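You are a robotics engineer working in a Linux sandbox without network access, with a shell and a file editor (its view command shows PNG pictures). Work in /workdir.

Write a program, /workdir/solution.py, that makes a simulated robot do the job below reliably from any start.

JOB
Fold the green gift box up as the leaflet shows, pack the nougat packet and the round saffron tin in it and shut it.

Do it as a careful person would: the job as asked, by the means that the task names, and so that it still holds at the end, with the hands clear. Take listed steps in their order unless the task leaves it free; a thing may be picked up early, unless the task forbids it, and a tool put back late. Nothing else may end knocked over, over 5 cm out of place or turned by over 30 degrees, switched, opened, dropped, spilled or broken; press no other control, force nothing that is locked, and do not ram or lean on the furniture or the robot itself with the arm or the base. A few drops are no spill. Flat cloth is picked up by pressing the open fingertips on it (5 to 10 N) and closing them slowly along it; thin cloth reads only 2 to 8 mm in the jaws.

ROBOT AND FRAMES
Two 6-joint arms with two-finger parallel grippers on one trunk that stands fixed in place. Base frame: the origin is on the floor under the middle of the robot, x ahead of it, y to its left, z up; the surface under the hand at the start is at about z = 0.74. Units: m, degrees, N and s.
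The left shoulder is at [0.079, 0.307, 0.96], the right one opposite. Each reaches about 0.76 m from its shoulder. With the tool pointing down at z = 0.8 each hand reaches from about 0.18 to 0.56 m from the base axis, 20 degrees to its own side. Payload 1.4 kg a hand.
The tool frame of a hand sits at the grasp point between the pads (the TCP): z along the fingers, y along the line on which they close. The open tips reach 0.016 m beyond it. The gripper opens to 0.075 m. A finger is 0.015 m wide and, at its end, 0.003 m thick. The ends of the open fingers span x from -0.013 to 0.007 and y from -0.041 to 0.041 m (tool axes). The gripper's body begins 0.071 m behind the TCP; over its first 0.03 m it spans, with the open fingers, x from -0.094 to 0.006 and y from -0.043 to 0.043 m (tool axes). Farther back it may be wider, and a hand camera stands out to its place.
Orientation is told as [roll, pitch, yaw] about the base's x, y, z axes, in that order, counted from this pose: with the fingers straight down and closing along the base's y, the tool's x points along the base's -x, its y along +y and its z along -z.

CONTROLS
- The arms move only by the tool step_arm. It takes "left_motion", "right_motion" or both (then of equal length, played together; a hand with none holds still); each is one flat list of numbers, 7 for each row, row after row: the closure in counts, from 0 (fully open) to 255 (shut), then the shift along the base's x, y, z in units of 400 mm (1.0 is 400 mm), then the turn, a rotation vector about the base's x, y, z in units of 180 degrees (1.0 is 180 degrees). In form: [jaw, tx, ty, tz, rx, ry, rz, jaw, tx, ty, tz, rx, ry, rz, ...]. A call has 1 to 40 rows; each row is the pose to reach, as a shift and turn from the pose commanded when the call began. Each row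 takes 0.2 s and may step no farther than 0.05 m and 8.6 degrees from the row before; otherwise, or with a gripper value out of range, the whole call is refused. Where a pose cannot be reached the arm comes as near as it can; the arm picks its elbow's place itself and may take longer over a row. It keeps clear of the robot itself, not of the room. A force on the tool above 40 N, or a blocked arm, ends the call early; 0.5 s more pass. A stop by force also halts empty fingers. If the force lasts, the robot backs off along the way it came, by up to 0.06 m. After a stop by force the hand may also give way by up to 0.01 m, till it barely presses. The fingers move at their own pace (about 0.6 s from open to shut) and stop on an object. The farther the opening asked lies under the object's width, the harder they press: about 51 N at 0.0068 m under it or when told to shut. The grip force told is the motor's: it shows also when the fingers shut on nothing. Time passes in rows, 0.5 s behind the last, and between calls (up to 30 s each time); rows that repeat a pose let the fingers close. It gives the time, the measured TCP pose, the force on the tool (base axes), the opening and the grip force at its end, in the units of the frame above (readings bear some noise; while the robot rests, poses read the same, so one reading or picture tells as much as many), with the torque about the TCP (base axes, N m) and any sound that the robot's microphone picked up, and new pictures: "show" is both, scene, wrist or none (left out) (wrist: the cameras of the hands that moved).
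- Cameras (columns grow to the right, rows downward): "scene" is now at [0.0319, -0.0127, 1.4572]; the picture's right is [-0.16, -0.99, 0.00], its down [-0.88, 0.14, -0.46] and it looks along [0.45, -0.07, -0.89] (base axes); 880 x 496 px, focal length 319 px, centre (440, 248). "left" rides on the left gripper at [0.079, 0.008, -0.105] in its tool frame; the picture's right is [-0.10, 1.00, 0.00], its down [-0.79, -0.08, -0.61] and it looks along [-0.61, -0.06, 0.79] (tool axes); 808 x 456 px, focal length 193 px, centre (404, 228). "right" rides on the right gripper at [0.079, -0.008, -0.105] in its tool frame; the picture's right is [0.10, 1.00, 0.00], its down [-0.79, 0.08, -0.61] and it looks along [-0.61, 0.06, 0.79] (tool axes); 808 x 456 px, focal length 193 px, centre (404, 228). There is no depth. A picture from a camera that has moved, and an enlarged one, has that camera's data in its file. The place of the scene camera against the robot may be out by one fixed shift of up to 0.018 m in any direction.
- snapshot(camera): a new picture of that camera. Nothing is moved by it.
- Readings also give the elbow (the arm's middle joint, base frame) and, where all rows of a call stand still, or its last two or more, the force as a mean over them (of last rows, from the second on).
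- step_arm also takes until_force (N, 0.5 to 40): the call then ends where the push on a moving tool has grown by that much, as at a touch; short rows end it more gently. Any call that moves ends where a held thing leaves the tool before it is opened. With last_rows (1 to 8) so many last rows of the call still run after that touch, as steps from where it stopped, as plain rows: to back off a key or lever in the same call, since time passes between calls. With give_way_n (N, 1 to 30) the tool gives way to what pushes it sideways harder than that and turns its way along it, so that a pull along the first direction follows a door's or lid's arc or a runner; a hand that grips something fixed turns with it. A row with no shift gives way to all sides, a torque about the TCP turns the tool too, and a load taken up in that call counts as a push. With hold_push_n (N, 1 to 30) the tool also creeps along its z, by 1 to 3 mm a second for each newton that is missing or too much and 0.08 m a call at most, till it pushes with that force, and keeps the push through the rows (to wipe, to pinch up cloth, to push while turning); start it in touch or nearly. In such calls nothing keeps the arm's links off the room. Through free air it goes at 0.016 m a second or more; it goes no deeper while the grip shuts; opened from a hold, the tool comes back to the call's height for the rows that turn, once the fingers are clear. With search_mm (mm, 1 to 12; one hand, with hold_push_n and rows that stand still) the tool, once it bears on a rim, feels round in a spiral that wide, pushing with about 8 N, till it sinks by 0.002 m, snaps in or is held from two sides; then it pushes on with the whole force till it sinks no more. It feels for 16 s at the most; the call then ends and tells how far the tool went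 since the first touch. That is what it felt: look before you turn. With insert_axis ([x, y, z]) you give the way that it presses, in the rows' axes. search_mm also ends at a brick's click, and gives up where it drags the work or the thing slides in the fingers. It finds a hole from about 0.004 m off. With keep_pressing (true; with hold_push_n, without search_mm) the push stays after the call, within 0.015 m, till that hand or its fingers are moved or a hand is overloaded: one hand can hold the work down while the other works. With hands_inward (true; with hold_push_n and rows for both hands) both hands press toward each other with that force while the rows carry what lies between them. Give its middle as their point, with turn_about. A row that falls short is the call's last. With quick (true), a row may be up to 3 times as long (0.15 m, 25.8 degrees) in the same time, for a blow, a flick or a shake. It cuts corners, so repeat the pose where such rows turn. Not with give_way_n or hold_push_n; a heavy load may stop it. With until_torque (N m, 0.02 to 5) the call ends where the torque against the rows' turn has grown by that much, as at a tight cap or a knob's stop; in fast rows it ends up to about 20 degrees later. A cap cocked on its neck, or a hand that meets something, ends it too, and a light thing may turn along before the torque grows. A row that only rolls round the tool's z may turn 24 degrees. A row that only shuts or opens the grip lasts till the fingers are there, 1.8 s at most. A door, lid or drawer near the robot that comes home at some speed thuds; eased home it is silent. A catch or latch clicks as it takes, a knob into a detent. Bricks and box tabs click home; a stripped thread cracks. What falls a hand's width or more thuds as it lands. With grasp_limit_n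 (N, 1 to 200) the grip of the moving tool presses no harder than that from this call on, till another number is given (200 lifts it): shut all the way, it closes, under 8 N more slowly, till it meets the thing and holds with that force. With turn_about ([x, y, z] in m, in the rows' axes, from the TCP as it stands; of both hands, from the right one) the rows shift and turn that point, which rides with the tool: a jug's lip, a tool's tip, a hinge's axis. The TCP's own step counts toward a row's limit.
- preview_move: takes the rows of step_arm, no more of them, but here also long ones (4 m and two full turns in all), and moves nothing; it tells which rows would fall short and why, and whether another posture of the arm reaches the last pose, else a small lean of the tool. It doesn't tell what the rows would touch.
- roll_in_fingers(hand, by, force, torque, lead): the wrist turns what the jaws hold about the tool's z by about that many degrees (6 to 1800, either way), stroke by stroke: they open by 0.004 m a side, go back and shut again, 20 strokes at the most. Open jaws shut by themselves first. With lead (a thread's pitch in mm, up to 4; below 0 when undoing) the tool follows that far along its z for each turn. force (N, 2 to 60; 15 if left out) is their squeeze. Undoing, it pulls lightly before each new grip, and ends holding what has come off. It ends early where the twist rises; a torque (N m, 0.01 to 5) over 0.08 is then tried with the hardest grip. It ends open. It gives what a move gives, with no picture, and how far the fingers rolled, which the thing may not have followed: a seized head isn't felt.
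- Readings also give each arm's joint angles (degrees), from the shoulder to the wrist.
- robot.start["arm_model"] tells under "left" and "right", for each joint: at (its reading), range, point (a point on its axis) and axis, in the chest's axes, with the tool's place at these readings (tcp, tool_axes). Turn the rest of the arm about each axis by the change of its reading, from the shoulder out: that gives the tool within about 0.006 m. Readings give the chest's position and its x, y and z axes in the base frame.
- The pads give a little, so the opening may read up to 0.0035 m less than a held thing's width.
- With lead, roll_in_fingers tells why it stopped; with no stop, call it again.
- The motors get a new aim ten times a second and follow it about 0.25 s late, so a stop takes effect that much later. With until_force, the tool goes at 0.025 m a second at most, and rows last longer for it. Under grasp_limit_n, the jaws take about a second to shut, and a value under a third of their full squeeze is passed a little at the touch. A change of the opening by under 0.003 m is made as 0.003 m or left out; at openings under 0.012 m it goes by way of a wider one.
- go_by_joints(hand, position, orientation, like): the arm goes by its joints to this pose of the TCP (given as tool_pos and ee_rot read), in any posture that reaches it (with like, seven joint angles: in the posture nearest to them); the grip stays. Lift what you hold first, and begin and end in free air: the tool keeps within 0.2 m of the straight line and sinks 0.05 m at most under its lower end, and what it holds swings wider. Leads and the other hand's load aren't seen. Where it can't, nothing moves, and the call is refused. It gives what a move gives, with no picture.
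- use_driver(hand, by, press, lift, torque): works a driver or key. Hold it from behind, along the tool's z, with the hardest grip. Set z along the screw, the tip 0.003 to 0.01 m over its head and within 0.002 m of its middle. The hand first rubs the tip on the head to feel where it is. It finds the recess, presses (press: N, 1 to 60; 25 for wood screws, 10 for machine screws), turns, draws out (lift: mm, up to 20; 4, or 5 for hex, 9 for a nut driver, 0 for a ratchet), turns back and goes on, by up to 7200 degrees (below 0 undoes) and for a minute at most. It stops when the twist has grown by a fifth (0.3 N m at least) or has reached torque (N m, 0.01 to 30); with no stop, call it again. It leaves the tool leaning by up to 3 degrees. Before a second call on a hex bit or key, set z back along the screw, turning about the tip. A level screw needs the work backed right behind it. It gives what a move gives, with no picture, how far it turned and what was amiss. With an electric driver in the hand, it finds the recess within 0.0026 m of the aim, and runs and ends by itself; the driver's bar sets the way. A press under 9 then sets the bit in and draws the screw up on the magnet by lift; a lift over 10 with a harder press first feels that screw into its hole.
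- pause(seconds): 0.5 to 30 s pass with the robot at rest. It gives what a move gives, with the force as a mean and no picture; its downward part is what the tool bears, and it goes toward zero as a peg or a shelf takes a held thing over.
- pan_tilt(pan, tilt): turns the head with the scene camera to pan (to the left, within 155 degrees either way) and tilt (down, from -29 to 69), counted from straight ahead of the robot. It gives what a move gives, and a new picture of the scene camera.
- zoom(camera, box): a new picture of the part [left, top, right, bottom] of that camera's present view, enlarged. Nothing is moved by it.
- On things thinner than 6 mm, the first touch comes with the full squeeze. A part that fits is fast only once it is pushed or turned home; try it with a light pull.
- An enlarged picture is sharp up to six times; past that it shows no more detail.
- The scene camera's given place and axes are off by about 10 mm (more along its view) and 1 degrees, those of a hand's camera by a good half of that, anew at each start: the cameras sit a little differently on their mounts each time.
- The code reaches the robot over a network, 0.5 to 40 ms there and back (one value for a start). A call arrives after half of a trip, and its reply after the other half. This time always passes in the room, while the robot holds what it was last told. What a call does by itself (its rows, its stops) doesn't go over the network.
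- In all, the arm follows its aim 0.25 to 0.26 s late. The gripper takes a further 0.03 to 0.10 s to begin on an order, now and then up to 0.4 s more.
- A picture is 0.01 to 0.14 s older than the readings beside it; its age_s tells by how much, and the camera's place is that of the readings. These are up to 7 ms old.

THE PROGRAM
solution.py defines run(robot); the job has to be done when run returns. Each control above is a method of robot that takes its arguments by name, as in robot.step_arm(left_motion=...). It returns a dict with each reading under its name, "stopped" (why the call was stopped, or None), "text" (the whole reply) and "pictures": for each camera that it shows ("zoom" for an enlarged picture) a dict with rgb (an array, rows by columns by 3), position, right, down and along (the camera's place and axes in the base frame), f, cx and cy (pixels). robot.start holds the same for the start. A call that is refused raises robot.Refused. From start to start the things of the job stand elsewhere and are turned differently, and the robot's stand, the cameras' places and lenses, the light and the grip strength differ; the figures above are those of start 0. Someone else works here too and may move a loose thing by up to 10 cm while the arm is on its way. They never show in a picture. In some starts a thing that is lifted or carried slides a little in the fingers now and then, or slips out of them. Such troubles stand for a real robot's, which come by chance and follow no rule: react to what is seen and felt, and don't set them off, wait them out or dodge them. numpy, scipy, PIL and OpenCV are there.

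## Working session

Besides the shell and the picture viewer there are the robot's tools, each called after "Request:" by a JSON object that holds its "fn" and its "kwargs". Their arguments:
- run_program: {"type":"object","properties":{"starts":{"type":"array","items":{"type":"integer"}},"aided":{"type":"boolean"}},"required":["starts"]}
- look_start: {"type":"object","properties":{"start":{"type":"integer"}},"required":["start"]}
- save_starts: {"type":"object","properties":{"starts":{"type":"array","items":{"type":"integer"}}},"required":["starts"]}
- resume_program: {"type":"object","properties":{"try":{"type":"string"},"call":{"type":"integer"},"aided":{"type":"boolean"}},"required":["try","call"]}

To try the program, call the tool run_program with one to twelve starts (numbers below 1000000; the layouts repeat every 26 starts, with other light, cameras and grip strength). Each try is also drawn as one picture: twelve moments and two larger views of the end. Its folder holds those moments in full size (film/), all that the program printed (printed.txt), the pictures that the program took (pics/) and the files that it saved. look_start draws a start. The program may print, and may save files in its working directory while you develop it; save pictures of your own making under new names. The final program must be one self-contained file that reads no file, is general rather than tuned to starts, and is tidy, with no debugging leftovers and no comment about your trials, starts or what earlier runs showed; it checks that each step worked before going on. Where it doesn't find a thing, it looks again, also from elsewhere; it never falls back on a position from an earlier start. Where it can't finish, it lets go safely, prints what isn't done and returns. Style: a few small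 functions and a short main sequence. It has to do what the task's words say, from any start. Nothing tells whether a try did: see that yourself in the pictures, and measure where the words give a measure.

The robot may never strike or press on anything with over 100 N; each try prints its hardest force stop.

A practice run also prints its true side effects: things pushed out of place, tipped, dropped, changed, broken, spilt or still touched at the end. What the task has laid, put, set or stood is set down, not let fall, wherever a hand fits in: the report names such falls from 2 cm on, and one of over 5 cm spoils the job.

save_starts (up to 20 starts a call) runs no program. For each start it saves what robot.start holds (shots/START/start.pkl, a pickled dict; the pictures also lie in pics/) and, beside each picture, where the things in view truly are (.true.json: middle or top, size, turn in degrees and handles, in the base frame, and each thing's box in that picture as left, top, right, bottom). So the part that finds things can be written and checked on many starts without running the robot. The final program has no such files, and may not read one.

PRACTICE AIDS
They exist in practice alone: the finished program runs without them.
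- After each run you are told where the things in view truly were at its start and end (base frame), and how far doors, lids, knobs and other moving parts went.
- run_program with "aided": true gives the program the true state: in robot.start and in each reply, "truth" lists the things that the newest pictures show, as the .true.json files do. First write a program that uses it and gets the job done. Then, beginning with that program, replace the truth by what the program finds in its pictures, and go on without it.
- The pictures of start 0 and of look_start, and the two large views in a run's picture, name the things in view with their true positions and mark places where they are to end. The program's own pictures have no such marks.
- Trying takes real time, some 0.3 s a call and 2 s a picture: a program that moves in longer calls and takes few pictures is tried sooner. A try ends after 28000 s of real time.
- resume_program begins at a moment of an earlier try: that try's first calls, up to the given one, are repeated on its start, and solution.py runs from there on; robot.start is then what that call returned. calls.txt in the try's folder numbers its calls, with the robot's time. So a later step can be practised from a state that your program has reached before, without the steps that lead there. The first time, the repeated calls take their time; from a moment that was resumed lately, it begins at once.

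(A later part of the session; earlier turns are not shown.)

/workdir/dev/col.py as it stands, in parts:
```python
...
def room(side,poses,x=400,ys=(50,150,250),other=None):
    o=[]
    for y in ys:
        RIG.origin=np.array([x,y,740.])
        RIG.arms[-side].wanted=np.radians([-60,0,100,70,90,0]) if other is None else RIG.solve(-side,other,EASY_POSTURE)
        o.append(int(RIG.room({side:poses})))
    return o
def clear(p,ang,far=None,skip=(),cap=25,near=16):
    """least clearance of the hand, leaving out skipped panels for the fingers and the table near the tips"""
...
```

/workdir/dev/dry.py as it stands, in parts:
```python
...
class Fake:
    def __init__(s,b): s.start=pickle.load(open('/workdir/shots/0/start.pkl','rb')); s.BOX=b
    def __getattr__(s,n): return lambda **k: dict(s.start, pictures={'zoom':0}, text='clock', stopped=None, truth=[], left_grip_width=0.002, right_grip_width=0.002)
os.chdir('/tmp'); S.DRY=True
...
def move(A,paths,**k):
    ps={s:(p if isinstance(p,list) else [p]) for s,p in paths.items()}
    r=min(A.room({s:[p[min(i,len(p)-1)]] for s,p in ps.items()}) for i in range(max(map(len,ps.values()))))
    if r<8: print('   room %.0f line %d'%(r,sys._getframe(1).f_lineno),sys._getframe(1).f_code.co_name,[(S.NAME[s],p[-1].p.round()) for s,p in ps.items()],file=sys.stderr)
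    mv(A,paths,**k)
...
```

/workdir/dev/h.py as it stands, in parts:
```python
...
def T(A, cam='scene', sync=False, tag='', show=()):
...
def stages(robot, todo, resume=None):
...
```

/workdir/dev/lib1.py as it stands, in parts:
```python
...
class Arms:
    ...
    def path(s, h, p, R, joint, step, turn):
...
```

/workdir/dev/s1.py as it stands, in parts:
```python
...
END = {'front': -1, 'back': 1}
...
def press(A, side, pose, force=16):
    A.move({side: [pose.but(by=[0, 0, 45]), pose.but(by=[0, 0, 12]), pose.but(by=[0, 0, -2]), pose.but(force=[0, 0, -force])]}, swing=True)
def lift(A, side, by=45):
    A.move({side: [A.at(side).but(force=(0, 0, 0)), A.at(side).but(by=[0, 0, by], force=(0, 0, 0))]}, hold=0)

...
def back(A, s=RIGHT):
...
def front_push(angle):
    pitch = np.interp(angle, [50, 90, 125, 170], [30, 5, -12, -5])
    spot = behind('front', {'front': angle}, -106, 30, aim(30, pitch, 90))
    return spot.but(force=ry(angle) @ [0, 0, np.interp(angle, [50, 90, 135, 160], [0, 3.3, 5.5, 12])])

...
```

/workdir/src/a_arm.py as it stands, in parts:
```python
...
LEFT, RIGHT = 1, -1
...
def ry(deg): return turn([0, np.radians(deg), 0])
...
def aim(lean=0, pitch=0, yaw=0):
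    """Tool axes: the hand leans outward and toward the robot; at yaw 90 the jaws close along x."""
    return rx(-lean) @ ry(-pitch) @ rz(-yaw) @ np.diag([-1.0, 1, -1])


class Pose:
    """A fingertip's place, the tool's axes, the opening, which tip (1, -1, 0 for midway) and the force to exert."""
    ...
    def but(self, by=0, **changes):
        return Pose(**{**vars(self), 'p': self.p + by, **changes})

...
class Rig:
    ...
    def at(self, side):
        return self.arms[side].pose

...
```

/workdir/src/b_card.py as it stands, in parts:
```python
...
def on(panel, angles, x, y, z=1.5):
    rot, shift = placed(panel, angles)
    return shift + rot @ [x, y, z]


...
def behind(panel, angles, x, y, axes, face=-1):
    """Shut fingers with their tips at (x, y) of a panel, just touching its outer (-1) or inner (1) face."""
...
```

Request:
{"fn": "resume_program", "kwargs": {"try": "049_start0", "call": 40, "aided": true}}

```text
start 0: the program ran to its end; ended at 235 s after 76 calls; force stops 0; side effects: none; picture: runs/055_start0/film.png
truly, at the start (base frame, m): green gift box middle [0.345, 0.05, 0.741], turned -90.0 degrees; nougat packet middle [0.385, -0.315, 0.756], turned -75.0 degrees; green gift box inside top [0.349, 0.05, 0.743], turned -90.0 degrees; round saffron tin middle [0.296, -0.338, 0.756], turned -75.0 degrees; sweets board middle [0.339, -0.327, 0.744], turned -75.0 degrees; green gift box left inner wall middle [0.345, 0.238, 0.741], turned to 0.0 degrees (shut 90.0, open 0.0); green gift box left wall top middle [0.345, 0.206, 0.741], turned to 0.0 degrees (shut 90.0, open 0.0); green gift box right inner wall middle [0.345, -0.138, 0.741], turned to 0.0 degrees (shut 90.0, open 0.0); green gift box left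 outer wall middle [0.345, 0.173, 0.741], turned to -0.0 degrees (shut 90.0, open 0.0); green gift box right wall top middle [0.345, -0.106, 0.741], turned to 0.0 degrees (shut 90.0, open 0.0); green gift box left front ear middle [0.26, 0.165, 0.741], turned to -0.0 degrees (shut 90.0, open 0.0); green gift box right outer wall middle [0.345, -0.073, 0.741], turned to -0.0 degrees (shut 90.0, open 0.0); green gift box left back ear middle [0.43, 0.165, 0.741], turned to 0.0 degrees (shut 90.0, open 0.0); green gift box right back ear middle [0.43, -0.065, 0.741], turned to 0.0 degrees (shut 90.0, open 0.0); green gift box right front ear middle [0.26, -0.065, 0.741], turned to -0.0 degrees (shut 90.0, open 0.0); green gift box right lid wing middle [0.516, -0.054, 0.741], turned to 0.0 degrees (shut 90.0, open 0.0)
truly, at the end (base frame, m): green gift box middle [0.44, 0.144, 0.741], turned -76.0 degrees; nougat packet middle [0.385, -0.315, 0.756], turned -75.0 degrees; green gift box inside top [0.444, 0.145, 0.743], turned -76.0 degrees; round saffron tin middle [0.296, -0.338, 0.756], turned -75.0 degrees; green gift box left back ear middle [0.477, 0.271, 0.768], turned to -1.0 degrees (shut 90.0, open 0.0); green gift box left lid wing middle [0.514, 0.269, 0.847], turned to 0.0 degrees (shut 90.0, open 0.0); green gift box left outer wall middle [0.411, 0.263, 0.742], turned to 0.6 degrees (shut 90.0, open 0.0); green gift box back wall middle [0.504, 0.159, 0.77], turned to 71.8 degrees (shut 90.0, open 0.0); green gift box lid middle [0.538, 0.168, 0.846], turned to -10.2 degrees (shut 90.0, open 0.0); green gift box left front ear middle [0.346, 0.239, 0.767], turned to -1.4 degrees (shut 90.0, open 0.0); green gift box front wall middle [0.373, 0.128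, 0.768], turned to 64.9 degrees (shut 90.0, open 0.0); green gift box left wall top middle [0.403, 0.295, 0.742], turned to 0.4 degrees (shut 90.0, open 0.0); green gift box left inner wall middle [0.396, 0.327, 0.743], turned to 0.0 degrees (shut 90.0, open 0.0); green gift box right front ear middle [0.405, 0.018, 0.769], turned to 12.5 degrees (shut 90.0, open 0.0); green gift box tuck flap middle [0.576, 0.177, 0.917], turned to -0.0 degrees (shut 90.0, open 0.0); green gift box right lid wing middle [0.563, 0.067, 0.847], turned to 1.4 degrees (shut 90.0, open 0.0)
truly, parts that move: green gift box left inner wall turns from 90 (shut) to 0 (open) degrees: 0 at the start, 0 to 0 on the way, 0 at the end; green gift box left wall top turns from 90 (shut) to 0 (open) degrees: 0 at the start, 0 to 0.5 on the way, 0.4 at the end; green gift box right inner wall turns from 90 (shut) to 0 (open) degrees: 0 at the start, 0 to 1.3 on the way, 1.3 at the end; green gift box left outer wall turns from 90 (shut) to 0 (open) degrees: -0 at the start, -0 to 2.1 on the way, 0.6 at the end; green gift box right wall top turns from 90 (shut) to 0 (open) degrees: 0 at the start, 0 to 6.7 on the way, 1.2 at the end; green gift box left front ear turns from 90 (shut) to 0 (open) degrees: -0 at the start, -1.4 to 1.2 on the way, -1.4 at the end; green gift box right outer wall turns from 90 (shut) to 0 (open) degrees: -0 at the start, -9 to 0.9 on the way, -0 at the end; green gift box left back ear turns from 90 (shut) to 0 (open) degrees: 0 at the start, -8.9 to 0 on the way, -1 at the end
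.   7.  -2.] w0 r[11.  4.  6.] w2
T48  BW=136 L=10 LBE=-2 RLW=-16 box [-13.   8.   1.] 3.0 tilt 0 | l[-4.  2.  0.] w0 r[-4. -1.  5.] w2
T50  BW=142 L=9 LBE=-9 RBE=-9 RLW=-16 box [-13.   9.   1.] 4.0 tilt 0 | l[-0.  3.  4.] w0 r[-4. -1.  5.] w2
T52  BW=138 L=-32 LBE=-6 RBE=-9 box [-19.   9.   2.] 8.0 tilt 0 | l[-2.  2.  3.] w0 r[-1. -2.  7.] w2
T54  BW=104 L=-9 RBE=-3 RLW=4 box [-22.   6.   2.] 7.0 tilt 0 | l[-1.  1. -2.] w0 r[-1. -3.  3.] w2
T57  L=-9 RBE=-3 RLW=7 box [-4. 14.  3.] -3.0 tilt 1 | l[-2.  2. -2.] w0 r[ 2. -1.  0.] w2
T60  L=-9 RBE=-3 box [-4. 14.  1.] -3.0 tilt 0 | l[-2.  2. -1.] w0 r[-0. -1. -4.] w60
T62  RBE=-3 box [-4. 14.  1.] -3.0 tilt 0 | l[ 0.  1. -1.] w0 r[ 1. -1. -2.] w60
== back ends at call 62
T66  BW=74 L=-10 RBE=-3 box [-16.   0.   1.] -4.0 tilt 0 | l[-1.  1. -0.] w70 r[-0. -0. -1.] w60
T70  BW=73 L=-10 RBE=-3 box [-12.  -1.   1.] -3.0 tilt 0 | l[ 4.  4. -1.] w70 r[ 0. -1. -0.] w60
T74  BW=73 L=-10 RBE=-3 box [ 3. -4.  1.] -1.0 tilt 0 | l[ 4.  4. -0.] w70 r[ 0. -1.  0.] w60
T77  BW=73 L=-10 RBE=-3 box [0. 0. 1.] 0.0 tilt 0 | l[-6.  1. -1.] w70 r[ 1. -1.  1.] w60
T81 up BW=73 RBE=-3 RFE=17 box [0. 0. 1.] 0.0 tilt 0 | l[-6.  1. -1.] w70 r[ 1. -5. -3.] w70
T83  BW=73 RBE=-3 RFE=18 box [0. 1. 1.] -1.0 tilt 0 | l[-6.  2. -2.] w70 r[-4.  1. -3.] w40
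T86  BW=73 RFE=46 box [-1.  0.  1.] 0.0 tilt 0 | l[-6.  2. -2.] w70 r[ 0. -1.  0.] w2
T88  BW=73 FW=47 RBE=-3 RFE=46 box [0. 0. 1.] 0.0 tilt 0 | l[-6.  2. -1.] w70 r[-1.  2. -4.] w2
== frontear ends at call 88
T91  BW=73 FW=44 RBE=-3 RFE=44 box [0. 3. 4.] 2.0 tilt 3 | l[-1.  2. -0.] w40 r[1. 0. 1.] w2
T96  BW=73 FW=106 RBE=-3 RFE=24 ROW=-6 RWT=3 box [22. -7.  5.] 0.0 tilt 2 | l[15. -4. -4.] w2 r[-1.  1. -1.] w41
T101  RBE=-3 RFE=24 box [-5.  3.  1.] 0.0 tilt 0 | l[-1. -0. -2.] w40 r[ 0.  2. -1.] w41
== front ends at call 101
T103  BW=73 FW=53 L=-10 RBE=-3 box [1. 0. 1.] 0.0 tilt 0 | l[-8.  1. -1.] w0 r[ 1.  2. -1.] w41
T106  BW=72 FW=103 L=-10 RBE=-3 RFE=23 ROW=-4 box [ 6. -2.  3.] 4.0 tilt 1 | l[-8.  1. -1.] w0 r[ 2.  4. -1.] w0
T108  BW=72 FW=110 L=-10 LOW=2 RBE=-3 RFE=23 ROW=-7 box [ 6. -2.  4.] 4.0 tilt 2 | l[-8.  1. -1.] w0 r[-8.  5.  6.] w0
T110  BW=72 FW=116 LOW=2 RBE=-3 RFE=22 ROW=-9 RWT=7 box [ 6. -2.  5.] 4.0 tilt 2 | l[-8.  1. -1.] w0 r[-19.   4.   6.] w0
T112  BW=72 FW=116 L=-10 RFE=3 box [18. -3.  1.] 11.0 tilt 0 | l[-6.  2. -2.] w0 r[-20.  16. -19.] w0
T116  BW=72 FW=65 L=-10 RFE=12 box [26. -4.  1.] 16.0 tilt 0 | l[ 2. -1. -0.] w0 r[-0.  2. -4.] w0
== crease ends at call 116
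```

```bash
cat /tmp/o2
```

```text
back -15 1 [(12, 15, 48, (40, 0, 0))]
back 20 17 [(20, 7, 33, (50, 0, 0)), (20, 8, 54, (60, 10, 0)), (18, 8, 64, (40, 0, 0)), (20, 10, 92, (50, 10, 0)), (15, 7, 41, (50, 0, 30)), (20, 11, 118, (40, 10, 0)), (20, 11, 78, (60, 20, 0)), (17, 9, 99, (50, 10, 30))]
back 50 21 [(20, 5, 105, (50, 20, 30)), (20, 6, 51, (50, 0, 0)), (20, 6, 70, (60, 10, 0)), (20, 7, 95, (40, 20, 0)), (20, 7, 105, (50, 10, 0)), (20, 7, 95, (50, 20, 0)), (20, 7, 82, (50, 30, 0)), (20, 7, 79, (60, 20, 0))]
back 80 35 [(20, 4, 82, (60, 10, 0)), (20, 4, 79, (40, 30, 30)), (18, 3, 35, (60, 0, 0)), (20, 5, 83, (50, 20, 0)), (20, 5, 79, (60, 20, 0)), (20, 6, 69, (40, 30, 0)), (20, 6, 69, (50, 30, 0)), (20, 6, 60, (50, 40, 0))]
back 110 15 [(16, 3, 78, (60, 20, 0)), (18, 6, 59, (40, 10, 90)), (16, 5, 39, (50, 10, 90)), (11, 3, 68, (60, 30, 0)), (10, 3, 68, (40, 30, 0)), (10, 3, 68, (50, 30, 0)), (9, 3, 68, (30, 30, 0)), (11, 5, 107, (50, 20, 60))]
back 140 22 [(18, 6, 96, (10, 20, 90)), (17, 6, 103, (20, 30, 60)), (16, 6, 91, (10, 30, 90)), (15, 6, 77, (10, 40, 30)), (15, 6, 100, (20, 10, 90)), (11, 4, 77, (60, 30, 0)), (12, 5, 76, (10, 40, 60)), (12, 5, 74, (20, 40, 60))]
back 160 19 [(20, 5, 101, (10, 30, 90)), (19, 5, 86, (10, 40, 60)), (19, 5, 82, (20, 40, 60)), (18, 5, 117, (20, 20, 90)), (16, 4, 97, (20, 30, 90)), (15, 4, 81, (30, 40, 60)), (16, 5, 111, (20, 30, 60)), (16, 5, 111, (30, 30, 60))]
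```

```bash
cd /workdir; cat > dev/x1.py <<'E'

def probe(A, s=RIGHT):
    press(A, -s, Pose([28, 68, 3], aim(35, 13, 90)), 18); T(A, sync=True)
    start = front_push(60).but(by=[-10, 0, 0])
    A.move({s: [start.back(60), start]}, swing=True)
    A.move({s: [front_push(a) for a in range(65, 136, 10)]}, step=6); T(A, s, sync=True)
    for F, a in ((9, 140), (13, 143), (18, 147), (24, 152), (30, 158)):
        A.move({s: front_push(a).but(force=ry(a + 10) @ [0, 0, F])}, hold=3); T(A, s, tag='F%d' % F); print(A.reply['right_ft_force'])
    A.move({s: [front_push(a).but(force=front_push(a).force * (a - 66) / 130) for a in range(150, 65, -12)]}, step=8)
    A.move({s: A.at(s).back(70)}); lift(A, -s, 70); T(A, sync=True)

def run(robot):
    stages(robot, [probe], ('052_start0', 'crease'))
E
./b.sh src/a_arm.py src/b_card.py dev/h.py dev/s1.py dev/s2.py dev/x1.py; sed -i 's/truth=\[\], left_grip/truth=[], left_grip/' dev/dry.py; python3 dev/dry.py
```

```text
[345, 50, 740.0]
ok
```

Request:
{"fn": "resume_program", "kwargs": {"try": "052_start0", "call": 121, "aided": true}}

```text
start 0: the program ran to its end; ended at 280 s after 19 calls; force stops 0; side effects: none; picture: runs/056_start0/film.png
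truly, at the start (base frame, m): green gift box middle [0.345, 0.05, 0.741], turned -90.0 degrees; nougat packet middle [0.385, -0.315, 0.756], turned -75.0 degrees; green gift box inside top [0.349, 0.05, 0.743], turned -90.0 degrees; round saffron tin middle [0.296, -0.338, 0.756], turned -75.0 degrees; sweets board middle [0.339, -0.327, 0.744], turned -75.0 degrees; green gift box left inner wall middle [0.345, 0.238, 0.741], turned to 0.0 degrees (shut 90.0, open 0.0); green gift box left wall top middle [0.345, 0.206, 0.741], turned to 0.0 degrees (shut 90.0, open 0.0); green gift box right inner wall middle [0.345, -0.138, 0.741], turned to 0.0 degrees (shut 90.0, open 0.0); green gift box left outer wall middle [0.345, 0.173, 0.741], turned to -0.0 degrees (shut 90.0, open 0.0); green gift box right wall top middle [0.345, -0.106, 0.741], turned to 0.0 degrees (shut 90.0, open 0.0); green gift box left front ear middle [0.26, 0.165, 0.741], turned to -0.0 degrees (shut 90.0, open 0.0); green gift box right outer wall middle [0.345, -0.073, 0.741], turned to -0.0 degrees (shut 90.0, open 0.0); green gift box left back ear middle [0.43, 0.165, 0.741], turned to 0.0 degrees (shut 90.0, open 0.0); green gift box right back ear middle [0.43, -0.065, 0.741], turned to 0.0 degrees (shut 90.0, open 0.0); green gift box right front ear middle [0.26, -0.065, 0.741], turned to -0.0 degrees (shut 90.0, open 0.0); green gift box right lid wing middle [0.516, -0.054, 0.741], turned to 0.0 degrees (shut 90.0, open 0.0)
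truly, at the end (base frame, m): green gift box middle [0.419, 0.133, 0.741], turned -84.0 degrees; nougat packet middle [0.385, -0.315, 0.756], turned -75.0 degrees; green gift box inside top [0.422, 0.134, 0.743], turned -84.0 degrees; round saffron tin middle [0.296, -0.338, 0.756], turned -75.0 degrees; green gift box left lid wing middle [0.492, 0.246, 0.852], turned to 0.0 degrees (shut 90.0, open 0.0); green gift box left back ear middle [0.473, 0.255, 0.767], turned to -6.2 degrees (shut 90.0, open 0.0); green gift box right front ear middle [0.36, 0.018, 0.771], turned to -43.0 degrees (shut 90.0, open 0.0); green gift box lid middle [0.503, 0.143, 0.852], turned to 6.6 degrees (shut 90.0, open 0.0); green gift box left outer wall middle [0.405, 0.255, 0.742], turned to 0.6 degrees (shut 90.0, open 0.0); green gift box back wall middle [0.484, 0.14, 0.77], turned to 72.2 degrees (shut 90.0, open 0.0); green gift box left front ear middle [0.336, 0.233, 0.771], turned to -43.0 degrees (shut 90.0, open 0.0); green gift box front wall middle [0.365, 0.127, 0.771], turned to 94.7 degrees (shut 90.0, open 0.0); green gift box left wall top middle [0.401, 0.288, 0.742], turned to 0.4 degrees (shut 90.0, open 0.0); green gift box left inner wall middle [0.398, 0.32, 0.743], turned to 0.0 degrees (shut 90.0, open 0.0); green gift box tuck flap middle [0.519, 0.144, 0.931], turned to -0.0 degrees (shut 90.0, open 0.0); green gift box right outer wall middle [0.432, 0.011, 0.741], turned to -0.0 degrees (shut 90.0, open 0.0)
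truly, parts that move: green gift box left inner wall turns from 90 (shut) to 0 (open) degrees: 0 at the start, 0 to 0 on the way, 0 at the end; green gift box left wall top turns from 90 (shut) to 0 (open) degrees: 0 at the start, 0 to 0.4 on the way, 0.4 at the end; green gift box right inner wall turns from 90 (shut) to 0 (open) degrees: 0 at the start, 0 to 0 on the way, 0 at the end; green gift box left outer wall turns from 90 (shut) to 0 (open) degrees: -0 at the start, -0 to 0.6 on the way, 0.6 at the end; green gift box right wall top turns from 90 (shut) to 0 (open) degrees: 0 at the start, 0 to 1.3 on the way, 1.3 at the end; green gift box left front ear turns from 90 (shut) to 0 (open) degrees: -0 at the start, -78.9 to -0 on the way, -43 at the end; green gift box right outer wall turns from 90 (shut) to 0 (open) degrees: -0 at the start, -0 to -0 on the way, -0 at the end; green gift box left back ear turns from 90 (shut) to 0 (open) degrees: 0 at the start, -6.2 to 0 on the way, -6.2 at the end
T123  BW=73 FW=70 L=7 LBE=-6 RFE=10 box [0. 0. 1.] 0.0 tilt 0 | l[-8.  4. -2.] w0 r[ 2.  0. -2.] w0
T126  BW=73 FW=136 L=7 LBE=-6 LFE=-3 RBE=-3 RFE=-2 box [1. 0. 1.] 0.0 tilt 0 | l[-8.  4. -2.] w0 r[ 4.  1. -3.] w0
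T128 F9 BW=73 FW=142 L=7 LBE=-6 LFE=-14 RBE=-3 RFE=-16 box [0. 0. 1.] 0.0 tilt 0 | l[-8.  4. -1.] w0 r[ 2.  2. -5.] w0
[-5.9, -1.2, 8.6]
T130 F13 BW=73 FW=146 L=7 LBE=-6 LFE=-27 RBE=-3 RFE=-27 box [0. 0. 1.] 0.0 tilt 0 | l[-8.  4. -2.] w0 r[ 2.  2. -7.] w0
[-4.8, -0.8, 12.0]
T132 F18 BW=72 FW=159 LBE=-6 LFE=-70 RBE=-3 RFE=-70 box [0. 0. 1.] 0.0 tilt 0 | l[-8.  4. -2.] w0 r[  6.   2. -14.] w0
[-5.8, 1.0, 14.5]
T134 F24 BW=72 FW=161 LBE=-6 LFE=-79 RBE=-3 RFE=-79 box [0. 0. 1.] 0.0 tilt 0 | l[-8.  4. -2.] w0 r[  3.   3. -15.] w0
[-4.3, 0.0, 23.5]
T136 F30 BW=72 FW=162 LBE=-6 LFE=-79 RBE=-3 RFE=-79 box [0. 0. 1.] 0.0 tilt 0 | l[-8.  4. -2.] w0 r[ -2.   3. -13.] w0
[-4.2, -0.2, 27.9]
T140  BW=72 FW=95 L=7 LBE=-6 LFE=-43 RFE=-43 box [1. 0. 1.] 0.0 tilt 0 | l[2. 2. 1.] w0 r[ 0. -1. -3.] w0
== probe ends at call 140
```

```bash
cd /workdir; cat > /tmp/t1.py <<'E'
import sys; sys.path.insert(0,'/workdir/dev')
from col import *
wall=sys.argv[1]; sg=END[wall]
for e in (-60,-30,0,35,70,100,130,155):
    ang={'front':92,'back':92,'lid':-20,'front ear':88,'back ear':-43,wall+' ear':e}
    far={**ang,'front ear':-43,'back ear':-43}
    h=np.interp(e,[0,90,140],[36,22,16]); res=[]
    for yaw in (0,30,60,90):
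      for lean in (0,10,20,30,40,50,60):
        for pitch in (-20,-10,0,10,20,30,40):
            ax=aim(lean,pitch,yaw); p=behind(wall+' ear',ang,sg*(56.5+h),127,ax)
            off=np.linalg.norm(p.p-on(wall+' ear',ang,sg*(56.5+h),127))
            if off>(19 if e<20 else 9): continue
            c=clear(p,ang,far,skip=[wall+' ear'],cap=20)
            if c<7: continue
            r=min(room(LEFT,[p],390,(130,210))+room(RIGHT,[p],390,(130,210)))
            if r>10: res.append((round(c),round(off),r,(lean,pitch,yaw)))
    res.sort(key=lambda t:-(t[0]-t[1]*1.0+min(t[2],40)*.15))
    print(wall,e,len(res),res[:8])
E
(python3 /tmp/t1.py front > /tmp/o1 &  python3 /tmp/t1.py back > /tmp/o2; wait); cat /tmp/o1 /tmp/o2
```

```text
front -60 46 [(20, 7, 71, (0, 10, 90)), (20, 7, 43, (0, 20, 90)), (20, 7, 38, (0, 10, 60)), (20, 8, 55, (0, 0, 90)), (20, 8, 41, (10, 20, 90)), (20, 9, 70, (10, 10, 90)), (20, 6, 16, (0, 20, 60)), (20, 9, 34, (10, 10, 60))]
front -30 58 [(20, 4, 28, (20, 20, 60)), (20, 6, 80, (0, 10, 90)), (20, 6, 48, (0, 20, 90)), (20, 6, 50, (10, 20, 90)), (20, 6, 48, (20, 20, 90)), (20, 5, 27, (30, 20, 60)), (19, 6, 46, (20, 10, 60)), (20, 7, 45, (30, 10, 60))]
front 0 77 [(20, 4, 44, (30, 20, 90)), (19, 4, 60, (20, 20, 90)), (20, 4, 31, (30, 10, 90)), (20, 4, 30, (20, 30, 90)), (20, 4, 27, (30, 30, 90)), (20, 4, 27, (40, 30, 90)), (20, 6, 43, (20, 20, 60)), (20, 6, 43, (30, 20, 60))]
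front 35 45 [(20, 5, 39, (40, 30, 90)), (20, 5, 34, (50, 20, 30)), (20, 5, 34, (40, 20, 90)), (20, 6, 52, (60, 10, 30)), (20, 6, 48, (30, 30, 60)), (20, 6, 66, (40, 20, 60)), (20, 6, 49, (40, 30, 60)), (20, 6, 80, (50, 10, 60))]
front 70 58 [(20, 3, 39, (50, 20, 0)), (20, 3, 39, (60, 20, 0)), (20, 4, 56, (50, 10, 0)), (20, 4, 57, (60, 10, 0)), (20, 4, 39, (40, 20, 0)), (20, 4, 38, (30, 20, 0)), (20, 5, 49, (60, 0, 0)), (20, 5, 50, (40, 20, 30))]
front 100 30 [(20, 4, 60, (60, 10, 0)), (20, 5, 42, (50, 20, 0)), (17, 3, 54, (50, 20, 30)), (20, 6, 106, (40, 10, 60)), (17, 5, 42, (40, 20, 0)), (17, 5, 42, (60, 20, 0)), (16, 4, 72, (50, 10, 30)), (20, 9, 107, (30, 10, 60))]
front 130 15 [(20, 7, 21, (40, -10, 90)), (17, 9, 37, (40, 0, 90)), (13, 6, 55, (60, 10, 0)), (11, 7, 55, (50, 10, 0)), (8, 4, 102, (50, 0, 60)), (11, 7, 38, (60, 20, 0)), (10, 7, 55, (40, 10, 0)), (8, 5, 67, (50, 10, 30))]
front 155 5 [(15, 6, 43, (30, -20, 90)), (13, 5, 13, (40, -20, 90)), (11, 9, 68, (20, -10, 90)), (9, 6, 27, (40, -10, 90)), (7, 7, 55, (30, -10, 90))]
back -60 0 []
back -30 5 [(20, 18, 61, (60, 10, 30)), (14, 13, 27, (50, 0, 30)), (17, 15, 15, (50, 0, 0)), (12, 19, 87, (50, 10, 0)), (8, 16, 94, (50, 10, 30))]
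back 0 23 [(20, 7, 26, (50, 0, 0)), (20, 10, 87, (50, 10, 0)), (20, 10, 50, (60, 10, 0)), (20, 11, 57, (60, 10, 30)), (16, 8, 34, (50, 0, 30)), (20, 13, 105, (50, 20, 0)), (20, 13, 79, (60, 20, 0)), (15, 9, 112, (40, 10, 0))]
back 35 23 [(20, 6, 70, (60, 10, 30)), (20, 7, 101, (40, 20, 0)), (20, 7, 45, (50, 0, 0)), (20, 7, 100, (50, 10, 0)), (20, 7, 101, (50, 20, 0)), (20, 7, 64, (60, 10, 0)), (20, 7, 79, (60, 20, 0)), (20, 7, 105, (50, 20, 30))]
back 70 33 [(20, 5, 83, (60, 10, 0)), (20, 5, 94, (40, 30, 60)), (20, 4, 30, (60, 0, 0)), (20, 6, 70, (40, 30, 0)), (20, 6, 84, (50, 20, 0)), (20, 6, 70, (50, 30, 0)), (20, 6, 79, (60, 20, 0)), (19, 6, 70, (30, 30, 0))]
back 100 6 [(12, 3, 82, (60, 10, 0)), (9, 3, 78, (60, 20, 0)), (8, 3, 80, (50, 20, 0)), (11, 5, 32, (50, 10, 90)), (8, 6, 123, (40, 20, 60)), (10, 8, 52, (40, 10, 90))]
back 130 0 []
back 155 6 [(18, 7, 77, (10, 20, 90)), (15, 6, 113, (20, 20, 90)), (12, 7, 105, (30, 30, 60)), (7, 5, 83, (30, 40, 30)), (8, 6, 108, (30, 20, 90)), (8, 7, 81, (20, 40, 30))]
```

```bash
cd /workdir; cat > /tmp/t1.py <<'E'
import sys; sys.path.insert(0,'/workdir/dev')
from col import *
wall=sys.argv[1]; sg=END[wall]
for e in (70,100,115,130,142,155):
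    w=np.interp(e,[90,150],[91,82])
    ang={'front':92,'back':92,'lid':-20,'front ear':-43,'back ear':88,wall+' ear':e,wall:w}
    far={**ang,'front ear':-43,'back ear':-43}
    h=24; res=[]
    for yaw in (0,30,60,90):
      for lean in (0,10,20,30,40,50,60):
        for pitch in (-20,-10,0,10,20,30,40):
            ax=aim(lean,pitch,yaw); p=behind(wall+' ear',ang,sg*(56.5+h),130,ax)
            off=np.linalg.norm(p.p-on(wall+' ear',ang,sg*(56.5+h),130))
            if off>10: continue
            c=clear(p,ang,far,skip=[wall+' ear'],cap=20)
            if c<7: continue
            r=min(room(LEFT,[p],390,(130,210))+room(RIGHT,[p],390,(130,210)))
            if r>10: res.append((round(c),round(off),r,(lean,pitch,yaw)))
    res.sort(key=lambda t:-(t[0]-t[1]*1.0+min(t[2],40)*.15))
    print(wall,e,len(res),res[:8])
E
(python3 /tmp/t1.py front > /tmp/o1 &  python3 /tmp/t1.py back > /tmp/o2; wait); cat /tmp/o1 /tmp/o2
```

```text
front 70 60 [(20, 3, 41, (50, 20, 0)), (20, 3, 41, (60, 20, 0)), (20, 4, 41, (30, 20, 0)), (20, 4, 41, (40, 20, 0)), (20, 4, 59, (50, 10, 0)), (20, 4, 59, (60, 10, 0)), (20, 3, 27, (40, 30, 0)), (20, 3, 27, (50, 30, 0))]
front 100 24 [(16, 6, 20, (60, 40, 0)), (13, 6, 53, (50, 20, 90)), (15, 6, 22, (50, 10, 90)), (10, 4, 41, (50, 30, 30)), (12, 6, 64, (40, 30, 60)), (11, 5, 88, (50, 20, 60)), (15, 9, 45, (40, 10, 90)), (11, 6, 88, (40, 20, 60))]
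front 115 22 [(16, 5, 105, (40, 10, 60)), (15, 5, 105, (50, 10, 60)), (17, 6, 30, (50, 10, 90)), (15, 6, 106, (30, 10, 60)), (15, 7, 62, (50, 20, 90)), (11, 4, 53, (30, 20, 30)), (12, 5, 85, (50, 20, 60)), (16, 9, 53, (40, 10, 90))]
front 130 35 [(15, 6, 40, (40, 0, 90)), (15, 6, 37, (50, 10, 90)), (12, 4, 121, (40, 0, 60)), (12, 4, 103, (50, 0, 60)), (13, 6, 100, (20, 10, 60)), (12, 5, 122, (30, 0, 60)), (12, 5, 100, (30, 10, 60)), (16, 9, 62, (30, 0, 90))]
front 142 32 [(17, 4, 112, (20, 0, 60)), (19, 7, 49, (20, 10, 0)), (20, 8, 59, (20, -10, 90)), (18, 6, 53, (30, -10, 90)), (20, 9, 51, (10, 10, 0)), (15, 4, 115, (30, 0, 60)), (20, 9, 87, (20, 0, 90)), (13, 4, 115, (40, 0, 60))]
front 155 24 [(20, 5, 44, (30, -20, 90)), (19, 6, 63, (20, -10, 90)), (17, 5, 57, (30, -10, 90)), (15, 5, 29, (40, -10, 90)), (16, 8, 43, (10, 10, 0)), (14, 7, 42, (20, 10, 0)), (11, 4, 107, (20, 0, 60)), (13, 7, 42, (30, 10, 0))]
back 70 39 [(20, 4, 78, (30, 30, 30)), (20, 4, 78, (40, 30, 30)), (20, 5, 83, (60, 10, 0)), (20, 5, 67, (30, 40, 30)), (20, 5, 93, (40, 30, 60)), (20, 4, 31, (60, 0, 0)), (20, 6, 68, (30, 30, 0)), (20, 6, 68, (40, 30, 0))]
back 100 39 [(20, 3, 78, (60, 20, 0)), (20, 4, 54, (10, 40, 0)), (20, 4, 54, (20, 40, 0)), (20, 4, 54, (30, 40, 0)), (20, 4, 64, (40, 30, 0)), (20, 4, 64, (50, 30, 0)), (20, 5, 54, (0, 40, 0)), (20, 5, 54, (40, 40, 0))]
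back 115 42 [(20, 4, 57, (20, 40, 0)), (20, 4, 58, (30, 40, 0)), (20, 5, 66, (10, 30, 0)), (20, 5, 57, (10, 40, 0)), (18, 3, 58, (40, 40, 0)), (20, 6, 57, (0, 40, 0)), (20, 6, 123, (40, 20, 60)), (20, 6, 61, (40, 10, 90))]
back 130 40 [(20, 4, 63, (30, 40, 0)), (20, 5, 62, (10, 40, 0)), (20, 5, 63, (20, 40, 0)), (20, 5, 126, (40, 20, 60)), (20, 5, 93, (40, 30, 60)), (20, 6, 62, (0, 40, 0)), (20, 6, 71, (10, 30, 0)), (20, 6, 98, (30, 30, 60))]
back 142 38 [(20, 5, 69, (20, 40, 0)), (20, 5, 69, (30, 40, 0)), (20, 5, 98, (40, 30, 60)), (20, 5, 100, (40, 20, 90)), (20, 6, 68, (0, 40, 0)), (20, 6, 68, (10, 40, 0)), (20, 6, 103, (30, 30, 60)), (20, 6, 131, (40, 20, 60))]
back 155 33 [(20, 5, 103, (40, 30, 60)), (20, 5, 115, (20, 20, 90)), (20, 5, 110, (30, 20, 90)), (20, 5, 105, (40, 20, 90)), (20, 6, 110, (20, 30, 60)), (20, 6, 109, (30, 30, 60)), (18, 5, 76, (20, 40, 0)), (20, 7, 113, (10, 30, 60))]
```

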